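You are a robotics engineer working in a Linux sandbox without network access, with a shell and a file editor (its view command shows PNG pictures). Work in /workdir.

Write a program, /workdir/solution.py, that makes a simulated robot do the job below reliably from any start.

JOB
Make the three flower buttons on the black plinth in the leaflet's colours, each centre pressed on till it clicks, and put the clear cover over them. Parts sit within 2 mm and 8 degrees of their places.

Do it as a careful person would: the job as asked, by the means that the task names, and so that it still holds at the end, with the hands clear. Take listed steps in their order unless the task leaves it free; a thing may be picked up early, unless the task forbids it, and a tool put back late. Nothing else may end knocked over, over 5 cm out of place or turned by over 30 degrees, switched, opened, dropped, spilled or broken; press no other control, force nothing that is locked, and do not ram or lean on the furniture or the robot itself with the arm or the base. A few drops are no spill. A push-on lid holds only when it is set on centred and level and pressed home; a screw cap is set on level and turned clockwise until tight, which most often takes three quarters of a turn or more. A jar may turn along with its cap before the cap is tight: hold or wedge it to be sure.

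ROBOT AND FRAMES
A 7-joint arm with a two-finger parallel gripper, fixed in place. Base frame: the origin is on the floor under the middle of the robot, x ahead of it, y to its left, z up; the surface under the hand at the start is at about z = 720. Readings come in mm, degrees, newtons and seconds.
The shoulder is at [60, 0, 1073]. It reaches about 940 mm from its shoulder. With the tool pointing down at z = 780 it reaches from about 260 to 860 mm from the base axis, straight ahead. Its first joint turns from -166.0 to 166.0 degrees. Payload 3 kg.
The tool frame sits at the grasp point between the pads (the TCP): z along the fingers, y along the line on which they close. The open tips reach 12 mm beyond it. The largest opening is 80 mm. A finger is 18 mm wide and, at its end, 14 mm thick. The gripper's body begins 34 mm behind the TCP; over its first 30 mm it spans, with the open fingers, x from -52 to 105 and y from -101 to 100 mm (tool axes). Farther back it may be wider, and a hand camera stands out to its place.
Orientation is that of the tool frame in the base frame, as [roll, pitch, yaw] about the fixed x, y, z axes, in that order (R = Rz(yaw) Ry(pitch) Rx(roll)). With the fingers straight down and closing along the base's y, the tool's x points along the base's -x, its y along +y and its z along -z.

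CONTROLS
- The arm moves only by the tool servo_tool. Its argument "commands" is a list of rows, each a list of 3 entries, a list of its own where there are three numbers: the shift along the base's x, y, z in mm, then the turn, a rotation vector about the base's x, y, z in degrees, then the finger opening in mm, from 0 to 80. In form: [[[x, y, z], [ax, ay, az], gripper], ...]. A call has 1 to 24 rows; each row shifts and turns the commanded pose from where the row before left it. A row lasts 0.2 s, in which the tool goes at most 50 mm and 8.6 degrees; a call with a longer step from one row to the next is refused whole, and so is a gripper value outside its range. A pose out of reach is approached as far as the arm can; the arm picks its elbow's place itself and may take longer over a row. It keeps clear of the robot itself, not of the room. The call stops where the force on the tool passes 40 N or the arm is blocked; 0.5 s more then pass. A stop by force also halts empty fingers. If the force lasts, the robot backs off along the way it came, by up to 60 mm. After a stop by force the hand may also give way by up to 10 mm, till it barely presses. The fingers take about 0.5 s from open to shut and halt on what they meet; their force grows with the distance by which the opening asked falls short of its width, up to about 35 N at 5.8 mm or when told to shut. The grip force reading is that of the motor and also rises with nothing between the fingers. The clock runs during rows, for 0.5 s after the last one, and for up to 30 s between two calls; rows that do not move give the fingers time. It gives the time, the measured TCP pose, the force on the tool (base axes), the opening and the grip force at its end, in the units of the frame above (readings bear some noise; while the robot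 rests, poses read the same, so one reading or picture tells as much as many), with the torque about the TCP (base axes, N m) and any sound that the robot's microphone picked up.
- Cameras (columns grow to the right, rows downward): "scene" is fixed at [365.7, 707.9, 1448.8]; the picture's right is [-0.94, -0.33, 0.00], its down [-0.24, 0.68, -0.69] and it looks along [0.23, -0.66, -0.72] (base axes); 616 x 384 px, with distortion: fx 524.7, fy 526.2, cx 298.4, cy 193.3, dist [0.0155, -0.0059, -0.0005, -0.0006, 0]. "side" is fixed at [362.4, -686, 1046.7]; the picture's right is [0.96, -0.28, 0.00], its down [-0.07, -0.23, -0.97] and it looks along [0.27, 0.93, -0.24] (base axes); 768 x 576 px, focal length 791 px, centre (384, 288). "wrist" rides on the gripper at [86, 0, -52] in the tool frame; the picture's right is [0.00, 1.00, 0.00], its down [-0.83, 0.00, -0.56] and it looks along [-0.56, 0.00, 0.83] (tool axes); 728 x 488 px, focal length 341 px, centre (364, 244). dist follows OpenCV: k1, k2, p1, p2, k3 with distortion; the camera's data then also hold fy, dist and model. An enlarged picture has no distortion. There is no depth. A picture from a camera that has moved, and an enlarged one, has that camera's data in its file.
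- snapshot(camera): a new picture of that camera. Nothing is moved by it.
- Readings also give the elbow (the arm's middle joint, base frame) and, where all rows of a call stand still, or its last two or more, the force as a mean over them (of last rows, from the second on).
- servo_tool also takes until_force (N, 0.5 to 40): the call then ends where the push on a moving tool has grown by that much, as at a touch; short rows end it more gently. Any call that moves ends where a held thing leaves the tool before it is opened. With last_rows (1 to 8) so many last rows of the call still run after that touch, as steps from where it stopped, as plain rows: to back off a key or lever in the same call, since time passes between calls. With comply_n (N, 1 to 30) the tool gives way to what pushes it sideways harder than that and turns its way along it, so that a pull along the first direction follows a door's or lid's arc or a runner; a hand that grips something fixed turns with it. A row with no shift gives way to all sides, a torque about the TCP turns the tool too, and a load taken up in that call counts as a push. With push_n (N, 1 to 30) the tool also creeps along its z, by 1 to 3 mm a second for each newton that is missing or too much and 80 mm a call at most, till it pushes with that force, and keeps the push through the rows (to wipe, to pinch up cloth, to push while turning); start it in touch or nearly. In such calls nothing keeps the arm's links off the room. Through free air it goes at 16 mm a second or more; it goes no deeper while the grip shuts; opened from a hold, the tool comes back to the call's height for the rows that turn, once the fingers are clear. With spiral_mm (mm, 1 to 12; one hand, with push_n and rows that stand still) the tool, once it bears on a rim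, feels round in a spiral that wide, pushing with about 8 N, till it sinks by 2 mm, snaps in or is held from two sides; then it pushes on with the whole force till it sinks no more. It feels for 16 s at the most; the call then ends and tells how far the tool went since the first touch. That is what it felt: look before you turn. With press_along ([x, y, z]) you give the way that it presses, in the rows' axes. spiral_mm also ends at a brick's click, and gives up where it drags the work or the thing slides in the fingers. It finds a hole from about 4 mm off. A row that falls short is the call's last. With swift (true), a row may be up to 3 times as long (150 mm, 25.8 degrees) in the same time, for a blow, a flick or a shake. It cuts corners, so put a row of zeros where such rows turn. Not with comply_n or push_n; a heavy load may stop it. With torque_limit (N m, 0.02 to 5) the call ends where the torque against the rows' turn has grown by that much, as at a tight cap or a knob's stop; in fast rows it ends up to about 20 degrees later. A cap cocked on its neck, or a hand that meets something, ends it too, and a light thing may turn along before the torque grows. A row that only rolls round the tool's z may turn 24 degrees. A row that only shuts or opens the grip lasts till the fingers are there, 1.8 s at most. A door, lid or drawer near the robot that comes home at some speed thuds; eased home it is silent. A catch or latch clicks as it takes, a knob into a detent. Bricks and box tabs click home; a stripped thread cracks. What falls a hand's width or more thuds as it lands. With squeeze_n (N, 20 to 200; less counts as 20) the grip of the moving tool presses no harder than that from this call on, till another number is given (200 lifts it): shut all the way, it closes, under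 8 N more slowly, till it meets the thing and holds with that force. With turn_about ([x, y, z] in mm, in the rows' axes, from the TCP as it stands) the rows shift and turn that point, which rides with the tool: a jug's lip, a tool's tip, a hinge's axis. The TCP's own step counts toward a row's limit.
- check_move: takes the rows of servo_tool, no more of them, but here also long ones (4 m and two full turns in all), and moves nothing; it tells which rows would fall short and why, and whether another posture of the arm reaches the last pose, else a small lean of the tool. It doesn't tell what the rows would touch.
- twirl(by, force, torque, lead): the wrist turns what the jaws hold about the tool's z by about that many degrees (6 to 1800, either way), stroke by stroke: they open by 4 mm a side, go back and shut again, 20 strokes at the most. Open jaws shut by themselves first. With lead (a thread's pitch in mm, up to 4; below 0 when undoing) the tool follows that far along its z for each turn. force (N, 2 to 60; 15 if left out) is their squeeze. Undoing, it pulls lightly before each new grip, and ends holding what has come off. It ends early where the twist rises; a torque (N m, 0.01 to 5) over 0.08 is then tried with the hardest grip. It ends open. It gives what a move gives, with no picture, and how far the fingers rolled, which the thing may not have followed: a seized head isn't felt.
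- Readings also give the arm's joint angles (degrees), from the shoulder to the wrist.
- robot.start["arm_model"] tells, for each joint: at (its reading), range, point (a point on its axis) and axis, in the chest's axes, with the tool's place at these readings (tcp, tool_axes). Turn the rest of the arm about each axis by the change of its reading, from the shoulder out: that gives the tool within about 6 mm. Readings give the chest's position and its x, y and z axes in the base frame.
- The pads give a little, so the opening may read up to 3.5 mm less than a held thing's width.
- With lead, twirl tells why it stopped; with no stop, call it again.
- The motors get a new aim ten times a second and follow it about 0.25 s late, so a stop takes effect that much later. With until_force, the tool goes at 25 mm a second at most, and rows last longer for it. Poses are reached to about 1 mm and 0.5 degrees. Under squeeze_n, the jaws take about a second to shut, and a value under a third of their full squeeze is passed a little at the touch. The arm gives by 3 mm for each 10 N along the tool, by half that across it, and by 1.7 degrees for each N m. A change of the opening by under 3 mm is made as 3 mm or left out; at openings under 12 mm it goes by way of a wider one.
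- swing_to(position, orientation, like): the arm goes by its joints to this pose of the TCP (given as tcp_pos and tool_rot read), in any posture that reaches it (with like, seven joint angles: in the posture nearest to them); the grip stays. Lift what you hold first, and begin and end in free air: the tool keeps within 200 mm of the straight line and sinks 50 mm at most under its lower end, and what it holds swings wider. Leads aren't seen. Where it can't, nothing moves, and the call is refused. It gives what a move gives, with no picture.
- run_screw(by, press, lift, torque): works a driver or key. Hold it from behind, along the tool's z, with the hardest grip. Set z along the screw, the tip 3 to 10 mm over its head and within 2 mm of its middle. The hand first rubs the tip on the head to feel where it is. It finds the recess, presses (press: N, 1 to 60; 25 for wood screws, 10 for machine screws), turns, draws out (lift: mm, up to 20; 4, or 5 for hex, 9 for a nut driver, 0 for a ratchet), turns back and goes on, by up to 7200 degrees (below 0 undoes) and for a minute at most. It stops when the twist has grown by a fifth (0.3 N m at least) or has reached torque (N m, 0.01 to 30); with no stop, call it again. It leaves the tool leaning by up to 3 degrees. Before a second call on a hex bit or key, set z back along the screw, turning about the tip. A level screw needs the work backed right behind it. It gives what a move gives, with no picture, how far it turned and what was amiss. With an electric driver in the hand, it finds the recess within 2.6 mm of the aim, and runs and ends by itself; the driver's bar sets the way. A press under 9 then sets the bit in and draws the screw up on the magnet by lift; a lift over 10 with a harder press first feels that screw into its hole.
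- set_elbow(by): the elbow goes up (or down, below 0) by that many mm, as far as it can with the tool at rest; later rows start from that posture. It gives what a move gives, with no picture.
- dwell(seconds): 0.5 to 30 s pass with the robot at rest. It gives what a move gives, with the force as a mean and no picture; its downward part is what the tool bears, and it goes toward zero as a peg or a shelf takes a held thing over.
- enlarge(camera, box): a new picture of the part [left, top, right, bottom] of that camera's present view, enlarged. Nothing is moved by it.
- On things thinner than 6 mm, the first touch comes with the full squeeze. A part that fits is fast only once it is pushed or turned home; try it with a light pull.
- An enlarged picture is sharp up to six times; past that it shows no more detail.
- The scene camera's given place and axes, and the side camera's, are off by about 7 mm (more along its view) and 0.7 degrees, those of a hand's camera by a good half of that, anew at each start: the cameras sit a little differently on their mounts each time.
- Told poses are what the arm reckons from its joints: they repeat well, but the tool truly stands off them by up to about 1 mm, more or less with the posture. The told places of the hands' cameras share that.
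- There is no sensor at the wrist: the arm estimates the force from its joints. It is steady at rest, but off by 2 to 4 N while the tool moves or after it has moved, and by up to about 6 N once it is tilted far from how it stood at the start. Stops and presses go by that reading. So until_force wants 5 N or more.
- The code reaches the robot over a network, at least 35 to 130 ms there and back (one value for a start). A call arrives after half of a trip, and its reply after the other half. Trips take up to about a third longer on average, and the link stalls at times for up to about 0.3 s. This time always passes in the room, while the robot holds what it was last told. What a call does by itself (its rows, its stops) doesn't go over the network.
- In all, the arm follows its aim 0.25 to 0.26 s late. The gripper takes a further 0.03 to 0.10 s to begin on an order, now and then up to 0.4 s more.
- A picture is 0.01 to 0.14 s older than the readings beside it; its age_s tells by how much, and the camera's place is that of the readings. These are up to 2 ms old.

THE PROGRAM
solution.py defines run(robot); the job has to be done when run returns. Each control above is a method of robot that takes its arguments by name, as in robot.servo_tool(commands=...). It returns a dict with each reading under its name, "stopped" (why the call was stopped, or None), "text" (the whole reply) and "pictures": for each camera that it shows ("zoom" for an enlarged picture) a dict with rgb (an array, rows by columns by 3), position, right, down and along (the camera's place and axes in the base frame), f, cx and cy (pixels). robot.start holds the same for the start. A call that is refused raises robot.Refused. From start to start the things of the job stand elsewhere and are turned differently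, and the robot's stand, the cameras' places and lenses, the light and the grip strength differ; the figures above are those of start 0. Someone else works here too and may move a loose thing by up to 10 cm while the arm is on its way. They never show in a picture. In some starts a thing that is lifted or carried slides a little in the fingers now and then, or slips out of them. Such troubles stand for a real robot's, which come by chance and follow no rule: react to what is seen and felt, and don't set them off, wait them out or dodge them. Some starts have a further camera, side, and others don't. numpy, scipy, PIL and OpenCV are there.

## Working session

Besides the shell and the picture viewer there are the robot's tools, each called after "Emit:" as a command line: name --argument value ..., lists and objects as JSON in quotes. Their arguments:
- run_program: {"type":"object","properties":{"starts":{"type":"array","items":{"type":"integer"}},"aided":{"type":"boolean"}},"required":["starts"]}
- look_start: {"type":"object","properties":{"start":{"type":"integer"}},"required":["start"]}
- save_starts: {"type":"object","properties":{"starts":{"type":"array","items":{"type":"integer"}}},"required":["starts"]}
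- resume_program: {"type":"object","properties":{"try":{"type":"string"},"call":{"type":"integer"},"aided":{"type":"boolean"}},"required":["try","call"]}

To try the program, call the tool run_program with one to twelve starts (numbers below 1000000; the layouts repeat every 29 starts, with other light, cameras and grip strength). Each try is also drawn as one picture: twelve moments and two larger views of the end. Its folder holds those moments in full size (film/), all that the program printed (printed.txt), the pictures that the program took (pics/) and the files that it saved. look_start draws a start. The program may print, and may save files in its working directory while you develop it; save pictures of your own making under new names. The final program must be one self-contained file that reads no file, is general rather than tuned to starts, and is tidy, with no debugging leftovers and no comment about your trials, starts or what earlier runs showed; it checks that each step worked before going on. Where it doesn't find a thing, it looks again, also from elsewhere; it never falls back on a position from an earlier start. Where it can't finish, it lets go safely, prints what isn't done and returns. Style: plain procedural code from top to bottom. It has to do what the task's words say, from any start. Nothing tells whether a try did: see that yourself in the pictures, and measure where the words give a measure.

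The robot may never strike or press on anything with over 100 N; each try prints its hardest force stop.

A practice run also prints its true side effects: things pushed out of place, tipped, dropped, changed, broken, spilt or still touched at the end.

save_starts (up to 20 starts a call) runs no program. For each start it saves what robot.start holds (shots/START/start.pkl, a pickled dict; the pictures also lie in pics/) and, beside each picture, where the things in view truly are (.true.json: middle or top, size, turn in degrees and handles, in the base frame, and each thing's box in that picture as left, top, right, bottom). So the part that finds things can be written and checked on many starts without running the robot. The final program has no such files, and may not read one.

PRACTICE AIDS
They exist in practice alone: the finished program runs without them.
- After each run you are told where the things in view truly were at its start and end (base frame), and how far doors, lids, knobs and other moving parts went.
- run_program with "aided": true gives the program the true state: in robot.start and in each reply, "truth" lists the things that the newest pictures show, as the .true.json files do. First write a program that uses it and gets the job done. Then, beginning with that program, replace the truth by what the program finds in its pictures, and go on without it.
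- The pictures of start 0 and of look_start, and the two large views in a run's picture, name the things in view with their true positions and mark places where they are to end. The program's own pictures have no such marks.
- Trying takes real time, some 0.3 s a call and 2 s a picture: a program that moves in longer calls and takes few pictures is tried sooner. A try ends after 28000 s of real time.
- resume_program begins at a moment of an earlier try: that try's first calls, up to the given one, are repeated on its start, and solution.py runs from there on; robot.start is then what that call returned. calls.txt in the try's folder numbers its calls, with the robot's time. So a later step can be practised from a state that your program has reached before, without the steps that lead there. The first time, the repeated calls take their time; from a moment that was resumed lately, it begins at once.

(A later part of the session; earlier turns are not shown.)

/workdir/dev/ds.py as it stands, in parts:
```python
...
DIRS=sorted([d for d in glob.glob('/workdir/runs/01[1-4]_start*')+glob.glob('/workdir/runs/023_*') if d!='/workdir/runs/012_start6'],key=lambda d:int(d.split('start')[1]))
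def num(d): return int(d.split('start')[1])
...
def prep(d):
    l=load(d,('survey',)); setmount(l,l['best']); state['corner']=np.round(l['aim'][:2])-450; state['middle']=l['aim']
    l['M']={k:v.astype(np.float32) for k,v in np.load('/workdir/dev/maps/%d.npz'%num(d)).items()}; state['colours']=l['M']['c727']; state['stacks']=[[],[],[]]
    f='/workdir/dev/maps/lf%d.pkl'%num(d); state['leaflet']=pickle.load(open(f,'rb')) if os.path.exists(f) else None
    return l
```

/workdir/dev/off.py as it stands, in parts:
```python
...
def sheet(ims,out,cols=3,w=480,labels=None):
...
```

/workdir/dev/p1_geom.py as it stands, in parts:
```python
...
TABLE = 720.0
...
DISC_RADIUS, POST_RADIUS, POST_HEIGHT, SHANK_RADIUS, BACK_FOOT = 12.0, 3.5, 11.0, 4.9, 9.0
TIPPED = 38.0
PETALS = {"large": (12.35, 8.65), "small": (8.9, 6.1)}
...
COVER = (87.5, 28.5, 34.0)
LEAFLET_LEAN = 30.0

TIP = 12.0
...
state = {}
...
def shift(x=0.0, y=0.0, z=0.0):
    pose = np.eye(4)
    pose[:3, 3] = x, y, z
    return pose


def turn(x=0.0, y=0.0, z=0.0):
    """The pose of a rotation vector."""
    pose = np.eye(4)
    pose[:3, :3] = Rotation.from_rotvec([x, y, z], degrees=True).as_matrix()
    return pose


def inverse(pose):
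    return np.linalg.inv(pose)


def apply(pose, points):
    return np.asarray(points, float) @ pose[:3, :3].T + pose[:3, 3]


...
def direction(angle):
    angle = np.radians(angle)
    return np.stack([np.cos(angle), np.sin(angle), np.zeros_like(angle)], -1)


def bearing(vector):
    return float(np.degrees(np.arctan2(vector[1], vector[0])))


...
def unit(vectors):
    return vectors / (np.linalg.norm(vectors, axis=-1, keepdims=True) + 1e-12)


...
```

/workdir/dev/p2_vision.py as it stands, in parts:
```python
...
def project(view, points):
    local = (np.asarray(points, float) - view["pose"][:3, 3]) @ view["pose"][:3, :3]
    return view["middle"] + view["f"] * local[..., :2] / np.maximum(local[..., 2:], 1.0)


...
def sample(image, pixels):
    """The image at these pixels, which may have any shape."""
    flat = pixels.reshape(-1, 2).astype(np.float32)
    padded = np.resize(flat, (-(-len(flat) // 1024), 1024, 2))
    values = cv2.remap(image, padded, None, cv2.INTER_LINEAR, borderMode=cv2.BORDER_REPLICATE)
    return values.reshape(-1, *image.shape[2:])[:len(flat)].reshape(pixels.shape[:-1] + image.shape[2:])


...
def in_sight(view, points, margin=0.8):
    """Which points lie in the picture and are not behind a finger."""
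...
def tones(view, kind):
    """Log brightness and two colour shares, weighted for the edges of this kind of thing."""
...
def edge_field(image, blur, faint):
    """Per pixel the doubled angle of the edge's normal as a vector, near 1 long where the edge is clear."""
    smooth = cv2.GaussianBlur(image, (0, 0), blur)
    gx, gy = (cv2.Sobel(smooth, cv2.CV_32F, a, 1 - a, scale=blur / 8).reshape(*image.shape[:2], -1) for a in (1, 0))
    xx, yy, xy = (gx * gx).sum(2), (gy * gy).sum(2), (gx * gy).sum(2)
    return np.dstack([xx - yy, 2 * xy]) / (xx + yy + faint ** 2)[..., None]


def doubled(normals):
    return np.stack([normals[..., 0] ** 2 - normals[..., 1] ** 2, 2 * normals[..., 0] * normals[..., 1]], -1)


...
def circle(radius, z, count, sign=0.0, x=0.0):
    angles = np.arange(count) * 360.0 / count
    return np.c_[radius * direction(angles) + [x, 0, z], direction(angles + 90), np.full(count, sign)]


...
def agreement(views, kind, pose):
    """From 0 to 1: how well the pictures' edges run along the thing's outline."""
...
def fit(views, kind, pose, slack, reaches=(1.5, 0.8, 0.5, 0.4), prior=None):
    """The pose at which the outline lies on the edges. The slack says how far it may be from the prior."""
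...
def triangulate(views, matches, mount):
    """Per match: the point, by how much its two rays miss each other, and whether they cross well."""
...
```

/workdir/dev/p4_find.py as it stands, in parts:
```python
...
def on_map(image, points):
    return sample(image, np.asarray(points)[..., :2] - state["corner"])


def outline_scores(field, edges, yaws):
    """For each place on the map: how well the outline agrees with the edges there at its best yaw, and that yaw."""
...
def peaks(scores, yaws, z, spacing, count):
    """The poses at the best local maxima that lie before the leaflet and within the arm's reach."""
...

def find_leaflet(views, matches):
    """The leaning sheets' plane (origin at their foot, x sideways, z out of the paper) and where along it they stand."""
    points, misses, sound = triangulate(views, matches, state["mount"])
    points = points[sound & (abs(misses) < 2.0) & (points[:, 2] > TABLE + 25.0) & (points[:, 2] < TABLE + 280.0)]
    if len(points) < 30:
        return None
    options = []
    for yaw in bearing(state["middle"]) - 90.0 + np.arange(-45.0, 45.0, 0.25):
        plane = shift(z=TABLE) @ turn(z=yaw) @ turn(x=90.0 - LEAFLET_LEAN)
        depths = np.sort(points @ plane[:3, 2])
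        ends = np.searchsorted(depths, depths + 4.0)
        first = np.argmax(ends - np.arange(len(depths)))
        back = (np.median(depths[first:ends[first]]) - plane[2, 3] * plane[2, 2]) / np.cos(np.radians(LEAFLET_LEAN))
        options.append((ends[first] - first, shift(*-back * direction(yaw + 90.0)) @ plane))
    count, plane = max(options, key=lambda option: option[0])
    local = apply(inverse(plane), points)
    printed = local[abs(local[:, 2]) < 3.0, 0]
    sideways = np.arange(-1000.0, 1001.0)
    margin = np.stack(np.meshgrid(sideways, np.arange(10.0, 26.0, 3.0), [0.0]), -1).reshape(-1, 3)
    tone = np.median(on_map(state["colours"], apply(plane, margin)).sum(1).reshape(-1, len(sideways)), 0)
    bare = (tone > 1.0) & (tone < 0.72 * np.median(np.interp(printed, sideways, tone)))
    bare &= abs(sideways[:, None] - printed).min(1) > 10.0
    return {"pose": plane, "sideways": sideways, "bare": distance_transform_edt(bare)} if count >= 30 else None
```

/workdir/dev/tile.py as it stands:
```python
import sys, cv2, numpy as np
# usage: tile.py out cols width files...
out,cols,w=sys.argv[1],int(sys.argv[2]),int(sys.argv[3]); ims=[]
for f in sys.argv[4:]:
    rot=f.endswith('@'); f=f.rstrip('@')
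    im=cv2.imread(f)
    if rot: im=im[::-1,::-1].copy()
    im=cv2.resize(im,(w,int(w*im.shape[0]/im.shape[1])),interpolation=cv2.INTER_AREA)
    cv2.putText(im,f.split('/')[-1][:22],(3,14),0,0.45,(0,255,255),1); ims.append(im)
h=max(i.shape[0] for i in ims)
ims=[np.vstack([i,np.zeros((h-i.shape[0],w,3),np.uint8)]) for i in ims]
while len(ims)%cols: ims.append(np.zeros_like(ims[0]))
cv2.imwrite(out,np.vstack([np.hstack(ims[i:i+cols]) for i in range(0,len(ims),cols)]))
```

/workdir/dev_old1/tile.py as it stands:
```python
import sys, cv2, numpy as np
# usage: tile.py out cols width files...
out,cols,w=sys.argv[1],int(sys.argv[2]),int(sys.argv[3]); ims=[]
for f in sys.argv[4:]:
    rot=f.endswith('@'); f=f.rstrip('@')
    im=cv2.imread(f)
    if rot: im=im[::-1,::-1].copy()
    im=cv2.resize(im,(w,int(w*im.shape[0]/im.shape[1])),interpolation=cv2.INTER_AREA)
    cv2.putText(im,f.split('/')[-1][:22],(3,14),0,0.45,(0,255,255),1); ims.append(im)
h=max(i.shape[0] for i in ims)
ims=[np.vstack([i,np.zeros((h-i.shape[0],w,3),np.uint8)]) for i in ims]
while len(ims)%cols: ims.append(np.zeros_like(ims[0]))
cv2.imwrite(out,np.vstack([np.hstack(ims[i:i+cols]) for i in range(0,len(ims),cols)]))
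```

View /workdir/dev/m.png

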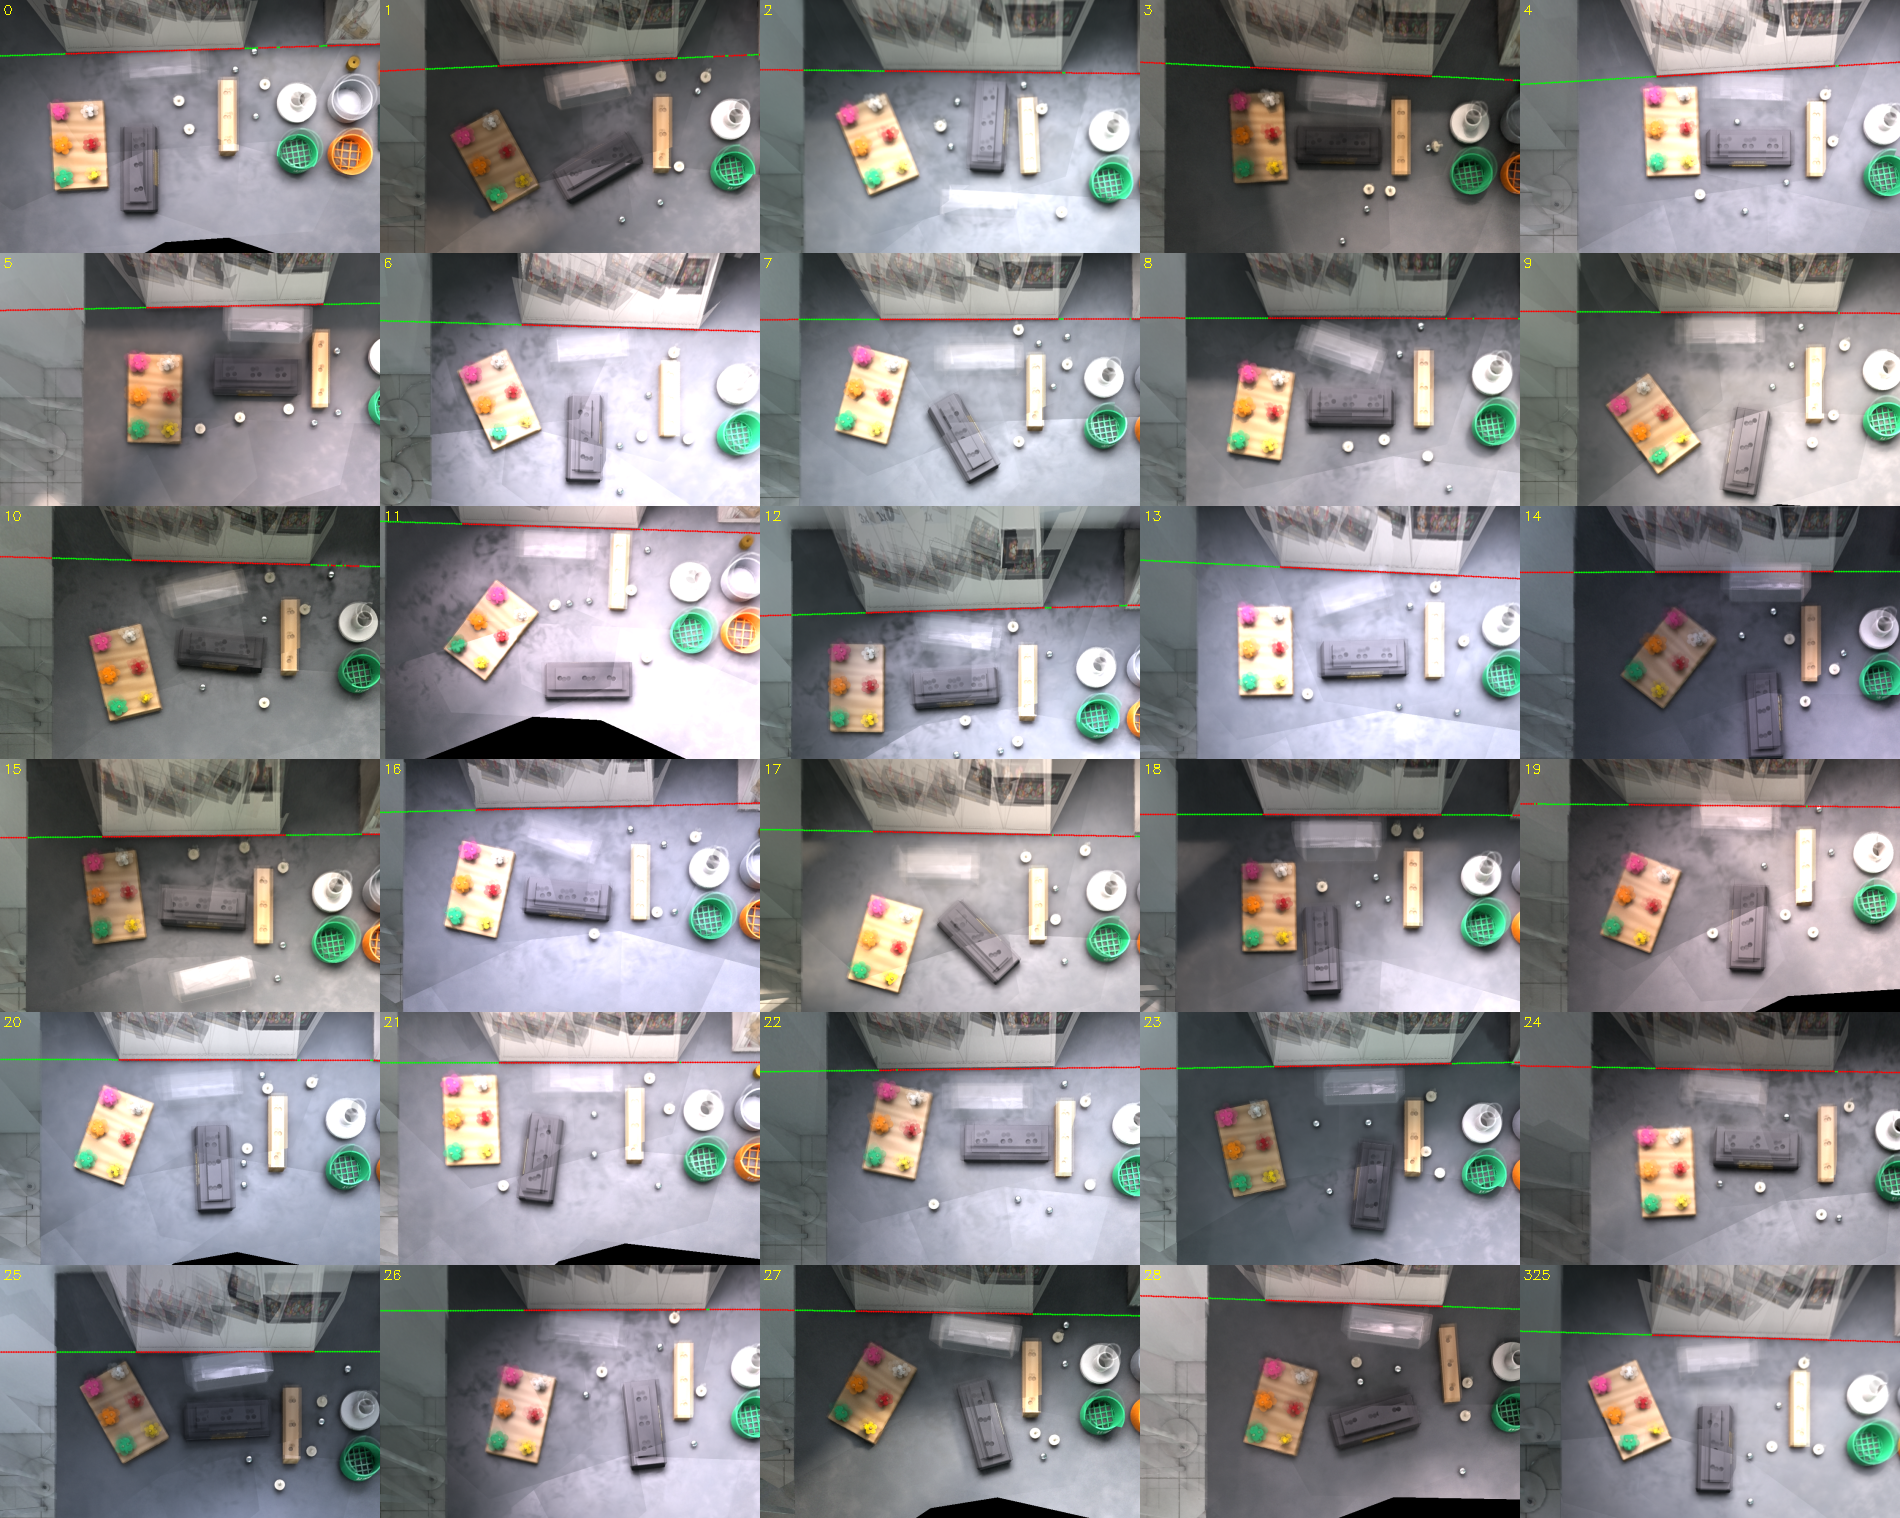

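```bash
cd /workdir/dev; python3 - <<'E'
s=open('p4_find.py').read()
s=s[:s.index('def find_leaflet')]
s+='''def leaflet_plane(points):
    """The leaning plane that holds most of these points: its origin at the foot, x sideways, z out of the paper."""
    options = []
    for yaw in bearing(state["middle"]) - 90.0 + np.arange(-45.0, 45.0, 0.25):
        plane = shift(z=TABLE) @ turn(z=yaw) @ turn(x=90.0 - LEAFLET_LEAN)
        depths = np.sort(apply(inverse(plane), points)[:, 2])
        counts = np.searchsorted(depths, depths + 4.0) - np.arange(len(depths))
        first = np.argmax(counts)
        back = np.median(depths[first:first + counts[first]]) / np.cos(np.radians(LEAFLET_LEAN))
        options.append((counts[first], shift(*-back * direction(yaw + 90.0)) @ plane))
    return max(options, key=lambda option: option[0])


def find_leaflet(views, matches):
    """The leaflet's plane and, along its foot, the distance to the nearest paper; None if too little print is seen."""
    points, misses, sound = triangulate(views, matches, state["mount"])
    points = points[sound & (abs(misses) < 2.0) & (abs(points[:, 2] - TABLE - 150.0) < 125.0)]
    count, plane = leaflet_plane(points) if len(points) else (0, None)
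    if count < 30:
        return None
    local = apply(inverse(plane), points)
    printed = local[abs(local[:, 2]) < 15.0, 0]
    sideways = np.arange(-1000.0, 1001.0)
    grid = apply(plane, np.stack(np.meshgrid(sideways, np.arange(8.0, 100.0, 8.0), [0.0]), -1).reshape(-1, 3))
    votes, seen = 0.0, 0.5
    for view in views:
        pixels, visible = project(view, grid), in_sight(view, grid)
        upward = unit(project(view, grid + plane[:3, 1]) - pixels)
        votes = votes - visible * (sample(edge_field(tones(view, "leaflet"), 1.5, 0.03), pixels) * doubled(upward)).sum(1)
        seen = seen + visible
    upright = (votes / seen).reshape(-1, len(sideways)).mean(0)
    held = (abs(sideways[:, None] - printed) < LEAFLET_HALF).sum(1)
    middle = sideways[np.argmax((np.roll(upright, LEAFLET_HALF) + np.roll(upright, -LEAFLET_HALF)) * (held > 0.9 * held.max()))]
    # Another sheet may stand in the same row, so only a strip without print on each side counts as free.
    beyond = abs(sideways - middle) - LEAFLET_HALF
    others = np.r_[printed[abs(printed - middle) > LEAFLET_HALF + 60.0], np.inf]
    bare = (beyond > 0.0) & (beyond < 130.0) & (abs(sideways[:, None] - others).min(1) > 30.0)
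    return {"pose": plane, "sideways": sideways, "bare": distance_transform_edt(bare)}
'''
open('p4_find.py','w').write(s)
s=open('p1_geom.py').read()
s=s.replace('LEAFLET_LEAN = 30.0\n','LEAFLET_LEAN, LEAFLET_HALF = 30.0, 210\n')
open('p1_geom.py','w').write(s)
E
python3 d2.py | cut -c1-150
```

```text
  0 foot 828 yaw 1.8 edges [-442, -313, 108, 237] true x -100 z -20.4 yaw 1 centre(r832 g25)
  1 foot 845 yaw 2.5 edges [-430, -301, 120, 249] true x -90 z -20.2 yaw 3
  2 foot 895 yaw -0.6 edges [-514, -385, 36, 165] white(r891 g92) pink(r896 g130) centre(r864 g30) centre(r848 g66)
  3 foot 870 yaw -2.8 edges [-472, -343, 78, 207] pink(r855 g96)
  4 foot 880 yaw 3.4 edges [-308, -179, 242, 371] true x 32 z -20.3 yaw 3
  5 foot 873 yaw 1.1 edges [-428, -299, 122, 251] true x -88 z -19.9 yaw 2
  6 foot 846 yaw 88.4 edges [-104, 25, 446, 575] true x 235 z -20.3 yaw 88 back(r877 g56)
  7 foot 841 yaw 0.1 edges [-549, -420, 1, 130] back(r820 g28) pink(r867 g101)
  8 foot 939 yaw -0.1 edges [-452, -323, 98, 227] pink(r867 g143) centre(r852 g78) centre(r919 g21)
  9 foot 839 yaw -0.3 edges [-455, -326, 95, 224] true x -115 z -21.2 yaw 0 centre(r806 g31)
 10 foot 842 yaw -1.5 edges [-478, -349, 72, 201] true x -138 z -20.2 yaw -1
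 11 foot 833 yaw -1.8 edges [-391, -262, 159, 288] true x -50 z -20.1 yaw -2
 12 foot 842 yaw 1.6 edges [-443, -314, 107, 236] true x -102 z -20.5 yaw 2
 13 foot 930 yaw -2.8 edges [-442, -313, 108, 237] back(r900 g33) white(r860 g120) pink(r882 g138) centre(r853 g69)
 14 foot 891 yaw 0.2 edges [-498, -369, 52, 181]
 15 foot 887 yaw 0.5 edges [-354, -225, 196, 325] true x -16 z -19.7 yaw 1 pink(r846 g77) back(r862 g32)
 16 foot 898 yaw 1.4 edges [-398, -269, 152, 281] back(r855 g80) centre(r848 g50)
 17 foot 836 yaw -1.1 edges [-540, -411, 10, 139]
 18 foot 947 yaw -0.1 edges [-338, -209, 212, 341] back(r915 g44) back(r915 g37)
 19 foot 813 yaw -0.5 edges [-611, -482, -61, 68] true x -271 z -20.5 yaw -1 centre(r807 g32)
 20 foot 842 yaw -0.2 edges [-410, -281, 140, 269] true x -70 z -20.7 yaw 0 centre(r809 g33)
 21 foot 818 yaw 0.1 edges [-453, -324, 97, 226] true x -112 z -19.4 yaw 0 pink(r863 g73)
 22 foot 887 yaw 0.7 edges [-463, -334, 87, 216] true x -124 z -20.8 yaw 1 pink(r873 g70) centre(r856 g40)
 23 foot 841 yaw 1.0 edges [-349, -220, 201, 327] true x -9 z -20.0 yaw 1
 24 foot 892 yaw -1.0 edges [-604, -475, -54, 75] pink(r862 g163)
 25 foot 841 yaw 0.0 edges [-449, -320, 101, 230] true x -109 z -20.1 yaw 0 white(r856 g70) pink(r853 g99)
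 26 foot 941 yaw 0.2 edges [-446, -317, 104, 233] pink(r846 g160) back(r918 g25) centre(r853 g79)
 27 foot 824 yaw -0.9 edges [-463, -334, 87, 216] true x -122 z -20.1 yaw -1
 28 foot 834 yaw -2.0 edges [-533, -404, 17, 146] true x -194 z -19.1 yaw -2
325 foot 846 yaw 88.3 edges [-105, 24, 445, 574] true x 235 z -20.1 yaw 88 back(r877 g56)
```

```bash
cd /workdir/dev; cat > d3.py <<'E'
exec(open('/workdir/dev/ds.py').read())
kind=sys.argv[1]
def chroma(c): c=np.asarray(c,float)+10; return np.stack([c[...,0]-c[...,1],c[...,1]-c[...,2]],-1)/c.sum(-1)[...,None]
rowsT=[];rowsF=[];ims=[];labs=[]
for d in DIRS:
    l=prep(d); V=l['V']; M=l['M']
    if kind=='back': z=729; sc,yw=outline_scores(M['e729'],circle(12,0,72),[0]); R=12
    else: z=720; sc,yw=outline_scores(M['e725'],circle(7.8,0,48),[0]); R=7.5
    T=[t for t in l['T'] if t['name']=='button '+kind]; hit=0
    for i,P in enumerate(peaks(sc,yw,z,8,14)):
        s0=on_map(sc.astype(np.float32),P[:3,3])
        P=fit(V,kind,P,(3,3,.01,.01,.01,.01),(2.0,1.5)); a=agreement(V,kind,P)
        C=state['colours']; ins=on_map(C,apply(P,np.vstack([circle(r*R,0,16)[:,:3] for r in (.3,.55,.8)]))); out=on_map(C,apply(P,circle(R+7,0,32)[:,:3]))
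        li,lo=np.log(ins.sum(1)+30),np.log(out.sum(1)+30)
        f=[s0,a,np.median(li)-np.median(lo),li.std(),np.median(abs(lo-np.median(lo))),*(np.median(chroma(ins),0)-np.median(chroma(C[300:600,300:600].reshape(-1,3)),0)),*(np.median(chroma(out),0)-np.median(chroma(C[300:600,300:600].reshape(-1,3)),0))]
        e=min(np.hypot(*(P[:2,3]-t['centre'][:2])) for t in T)
        (rowsT if e<6 else rowsF).append([num(d),i,e,*f]); hit+=e<6
        if e>=6 and i<6 or e<6 and i>2:
            c=(P[:2,3]-state['corner']).astype(int); ims.append(cv2.getRectSubPix(C.astype(np.uint8),(60,60),tuple(c.tolist()))); labs.append('%d %s%d %.2f'%(num(d),'T' if e<6 else 'f',i,a))
    if hit<3: print('miss',num(d),hit,len(T))
T,F=np.array(rowsT),np.array(rowsF); np.save('feat_%s.npy'%kind,np.vstack([T,F]))
np.set_printoptions(precision=3)
print('n rank err s0 agree contrast std rough chromaIn chromaOut')
for q in (0,3,50,97,100): print('T',q,np.percentile(T,q,0))
for q in (0,50,97,100): print('F',q,np.percentile(F,q,0))
sheet(ims[:96],'m.png',16,110,labs)
E
python3 d3.py back; cp m.png m2.png; python3 d3.py centre; python3 tile.py m3.png 1 1760 m2.png m.png
```

```text
miss 3 2 3
n rank err s0 agree contrast std rough chromaIn chromaOut
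T 0 [ 0.     0.     0.064  0.66   0.297  0.178  0.028  0.017 -0.023  0.006 -0.017 -0.008]
T 3 [ 0.64   0.     0.14   0.816  0.624  0.293  0.042  0.021 -0.016  0.015 -0.01  -0.006]
T 50 [15.     1.     0.69   0.953  0.765  0.553  0.091  0.054  0.006  0.037 -0.     0.001]
T 97 [134.92    2.      2.063   0.989   0.825   0.802   0.173   0.125   0.028   0.054   0.011   0.009]
T 100 [325.      3.      3.542   0.99    0.857   0.811   0.188   0.17    0.044   0.059   0.019   0.013]
F 0 [ 0.     2.    11.727  0.37   0.    -0.993  0.     0.    -0.277 -0.008 -0.28  -0.01 ]
F 50 [ 14.      8.    187.257   0.477   0.267  -0.185   0.206   0.068   0.      0.035   0.001   0.043]
F 97 [325.     13.    674.054   0.651   0.407   0.213   0.493   0.277   0.271   0.283   0.117   0.151]
F 100 [325.     13.    768.572   0.817   0.55    0.625   0.602   0.601   0.413   0.361   0.29    0.195]
miss 2 1 3
miss 4 2 3
miss 6 2 3
miss 7 2 3
miss 8 2 3
miss 11 1 3
miss 12 1 3
miss 13 2 3
miss 16 1 3
miss 17 2 3
miss 21 2 3
miss 22 1 3
miss 24 0 3
miss 26 1 3
miss 325 1 3
n rank err s0 agree contrast std rough chromaIn chromaOut
T 0 [ 0.     0.     0.156  0.44   0.213 -0.341  0.164  0.009 -0.023  0.002 -0.018 -0.01 ]
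T 3 [ 0.     0.     0.247  0.493  0.317 -0.208  0.188  0.012 -0.018  0.003 -0.009 -0.007]
T 50 [14.     2.     1.52   0.613  0.611  0.268  0.274  0.031 -0.008  0.013 -0.001 -0.001]
T 97 [28.    13.     5.866  0.86   0.738  0.895  0.399  0.112  0.001  0.026  0.005  0.009]
T 100 [325.     13.      5.939   0.874   0.794   1.019   0.536   0.189   0.005   0.036   0.009   0.01 ]
F 0 [ 0.     0.     6.563  0.405  0.002 -0.938  0.007  0.008 -0.349 -0.007 -0.344 -0.007]
F 50 [ 15.      7.    173.094   0.545   0.312   0.015   0.165   0.144  -0.084   0.055  -0.121   0.077]
F 97 [325.     13.    563.269   0.685   0.608   0.664   0.333   0.349   0.07    0.139   0.135   0.172]
F 100 [325.     13.    797.042   0.839   0.706   0.847   0.518   0.491   0.374   0.274   0.283   0.206]
```

View /workdir/dev/m3.png

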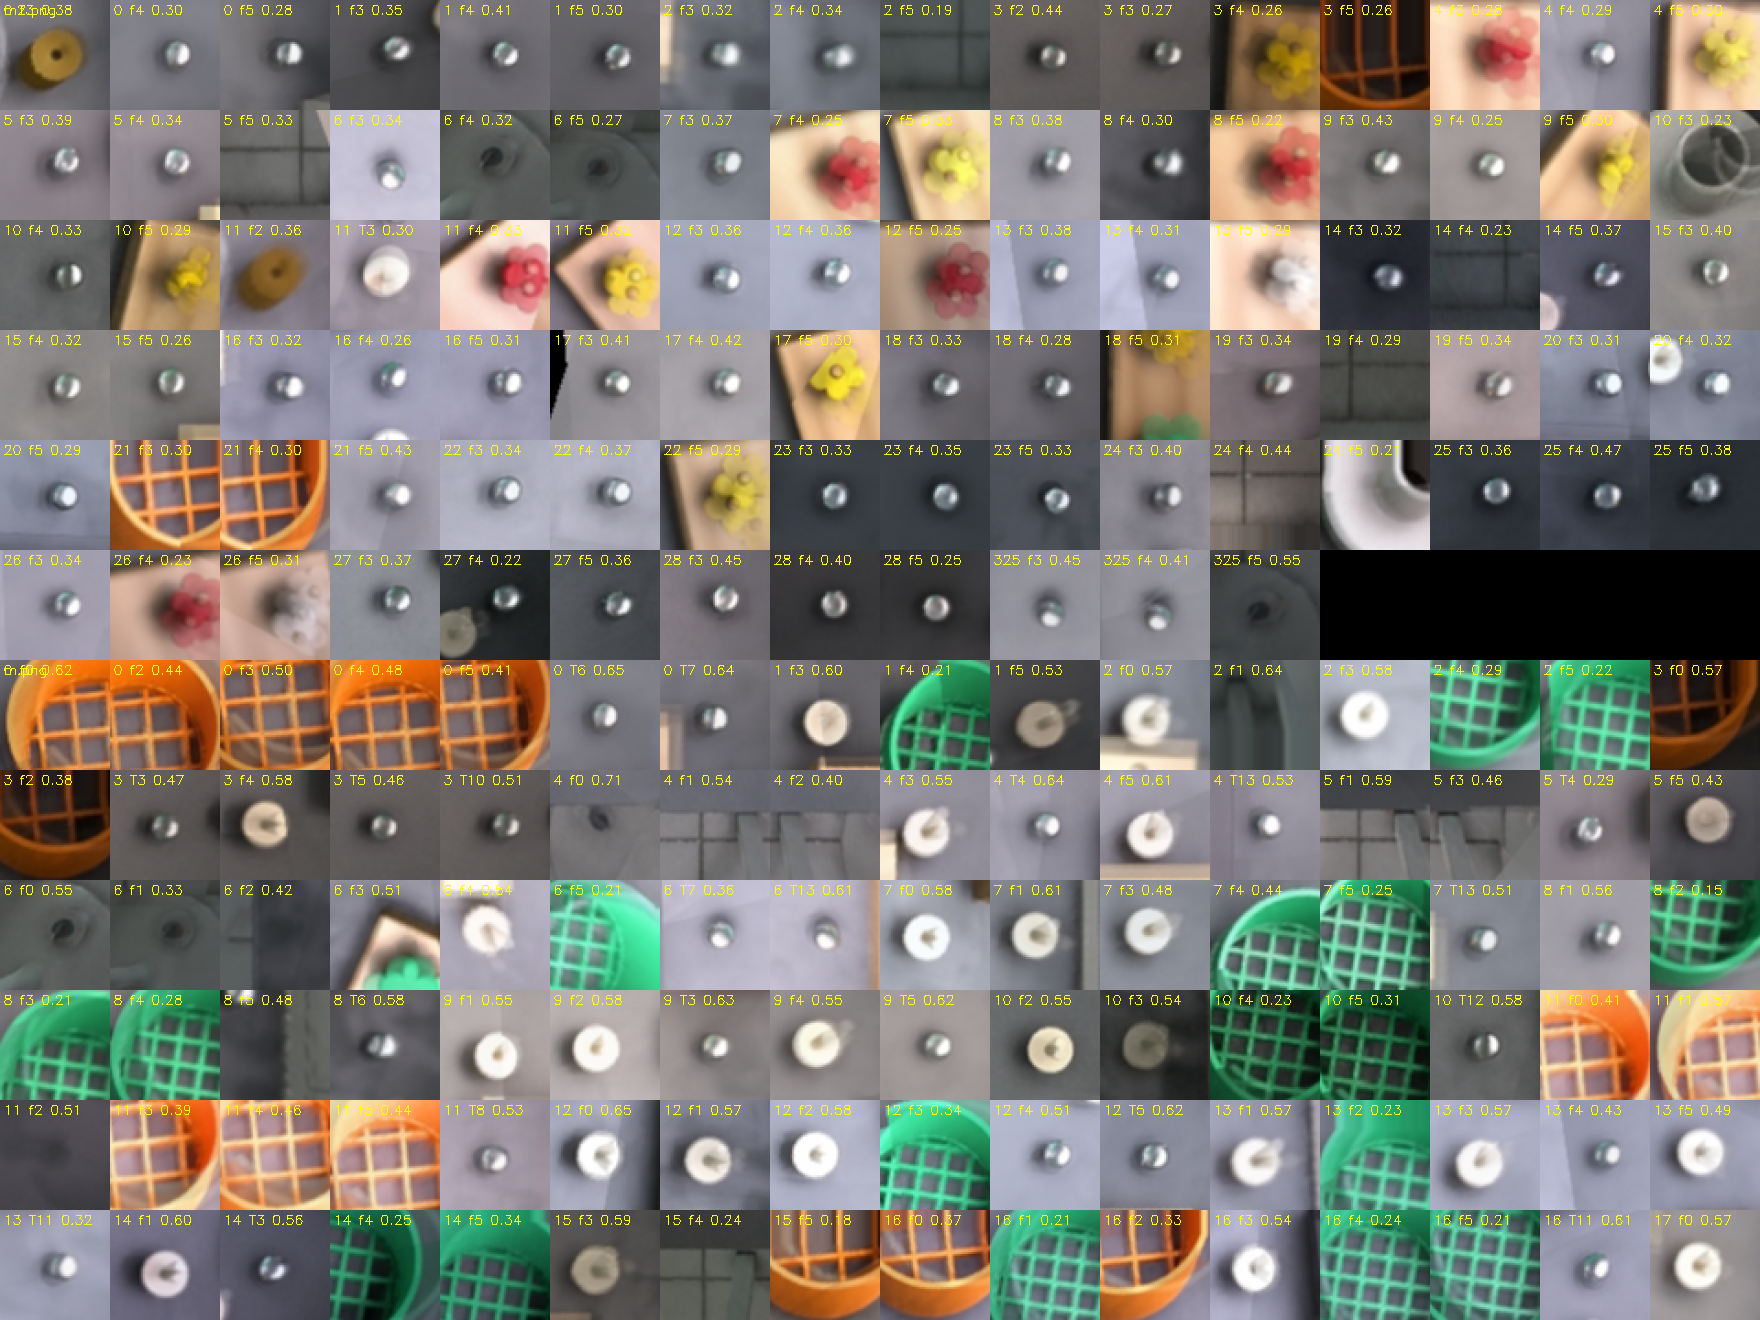

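```bash
cd /workdir/dev; cat >> p4_find.py <<'E'


def brightness(colours):
    return np.log(np.sum(colours, -1) + 30.0)


def tint(colours):
    """Red against green and green against blue, as shares of the whole and measured from the table's."""
    return -np.diff(colours, axis=-1) / (np.sum(colours, -1, keepdims=True) + 30.0) - state["table tint"]


def band_mean(image, inner, outer):
    radius = np.hypot(*np.mgrid[-outer:outer + 1, -outer:outer + 1])
    band = np.float32((radius >= inner) & (radius <= outer))
    return cv2.filter2D(image, -1, band / band.sum())


def band_spread(image, inner, outer):
    return np.sqrt(np.maximum(band_mean(image ** 2, inner, outer) - band_mean(image, inner, outer) ** 2, 0.0))


def colours_round(pose, *radii):
    return on_map(state["colours"], apply(pose, np.vstack([circle(radius, 0.0, 24)[:, :3] for radius in radii])))


def on_bare_table(pose, radius):
    return np.median(np.linalg.norm(tint(colours_round(pose, radius)), axis=1)) < 0.035


def find_backs():
    """Ivory discs that are brighter than the table round them: (score, pose), the best first."""
    light, hue = brightness(state["colours"]), np.linalg.norm(tint(state["colours"]) - IVORY, axis=2).astype(np.float32)
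    scores = band_mean(light, 4, 10) - band_mean(light, 13, 16) - 4.0 * np.maximum(band_mean(hue, 0, 10) - 0.04, 0.0)
    found = []
    for pose in peaks(scores, np.zeros_like(scores), TABLE + BACK_FOOT, 9, 15):
        disc = colours_round(pose, 7.0, 9.0)
        score = np.percentile(brightness(disc), 30) - np.percentile(brightness(colours_round(pose, 16.0)), 60)
        if score > 0.08 and np.linalg.norm(np.median(tint(disc), 0) - IVORY) < 0.06 and on_bare_table(pose, 18.0):
            found.append((score, pose))
    return sorted(found, key=lambda pair: -pair[0])


def find_centres():
    """Small colourless spots full of reflections on the calm table: (score, pose), the best first."""
    light, hue = brightness(state["colours"]), np.linalg.norm(tint(state["colours"]), axis=2).astype(np.float32)
    scores = band_spread(light, 0, 8) - 0.7 * band_spread(light, 11, 14) - 3.0 * band_mean(hue, 0, 10)
    found = []
    for pose in peaks(cv2.GaussianBlur(scores, (0, 0), 2.0), np.zeros_like(scores), TABLE, 8, 15):
        inside, outside = brightness(colours_round(pose, 2.0, 4.0, 6.0)), brightness(colours_round(pose, 13.0, 16.0))
        level = np.median(outside)
        score = min(inside.std(), inside.max() - level) - 1.5 * np.median(abs(outside - level))
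        if score > 0.04 and on_bare_table(pose, 5.0) and on_bare_table(pose, 14.0):
            found.append((score, pose))
    return sorted(found, key=lambda pair: -pair[0])
E
sed -i 's/^TIPPED = 38.0/TIPPED = 38.0\nIVORY = (0.006, 0.035)/' p1_geom.py
sed -i "s/state\['stacks'\]=\[\[\],\[\],\[\]\]$/state['stacks']=[[],[],[]]; state['table tint']=0; state['table tint']=np.median(tint(state['colours'][250:650,250:650]).reshape(-1,2),0)/" ds.py
cat > d4.py <<'E'
exec(open('/workdir/dev/ds.py').read())
ims=[];labs=[]
for d in DIRS:
    l=prep(d); s='%3d'%num(d)
    for kind,f in (('back',find_backs),('centre',find_centres)):
        T=[t for t in l['T'] if t['name']=='button '+kind]; s+=' | '
        for i,(sc,P) in enumerate(f()):
            e=min(np.hypot(*(P[:2,3]-t['centre'][:2])) for t in T)
            s+=('%.2f(%.0f) '%(sc,e) if e<8 else 'F%.2f '%sc)
            if e>=8: ims.append(cv2.getRectSubPix(state['colours'].astype(np.uint8),(60,60),tuple((P[:2,3]-state['corner']).tolist()))); labs.append('%d %s %.2f'%(num(d),kind[0],sc))
    print(s)
sheet(ims[:64],'m.png',16,110,labs)
E
python3 d4.py
```

```text
  0 | 0.67(0) 0.67(1) F0.12  | F1.25 0.30(4) 
  1 | 0.85(1) 0.78(2) 0.66(1) F0.43  | 0.37(4) 
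  2 |  | 
  3 | 0.80(2) 0.76(2)  | 0.38(3) 
  4 | 0.56(1)  | 
  5 | 0.83(1) 0.78(1) 0.76(1)  | 
  6 |  | 
  7 |  | 
  8 | 0.75(2) 0.67(1)  | 
  9 |  | 
 10 | 0.72(1)  | 0.40(2) 0.36(4) 
 11 | F0.10  | 
 12 |  | 
 13 |  | F0.35 F0.30 
 14 | 0.86(1) 0.71(1) 0.62(2)  | 0.39(2) 0.29(1) 0.28(1) 
 15 | F0.21  | F1.34 
 16 |  | 
 17 | 0.60(0)  | 
 18 | 0.82(1) 0.71(0)  | 0.31(4) 0.27(3) 
 19 |  | F0.43 
 20 |  | 0.37(3) 0.30(3) 
 21 |  | 
 22 |  | F0.47 
 23 | 0.72(1) 0.72(1) F0.08  | F1.38 F1.24 0.46(4) 0.43(2) 0.33(2) 
 24 | 0.60(1)  | 0.40(2) F0.17 
 25 | 0.77(0) 0.76(0) 0.72(0)  | 0.38(4) 0.36(4) 0.34(4) 
 26 |  | 0.27(3) 
 27 | 0.89(2) 0.57(2) 0.54(2)  | F1.36 F0.45 0.41(4) 0.37(3) 
 28 | 0.80(1) 0.75(2) 0.71(2) F0.10  | 0.37(3) 0.35(2) 
325 | 0.48(1) F0.09  | 
```

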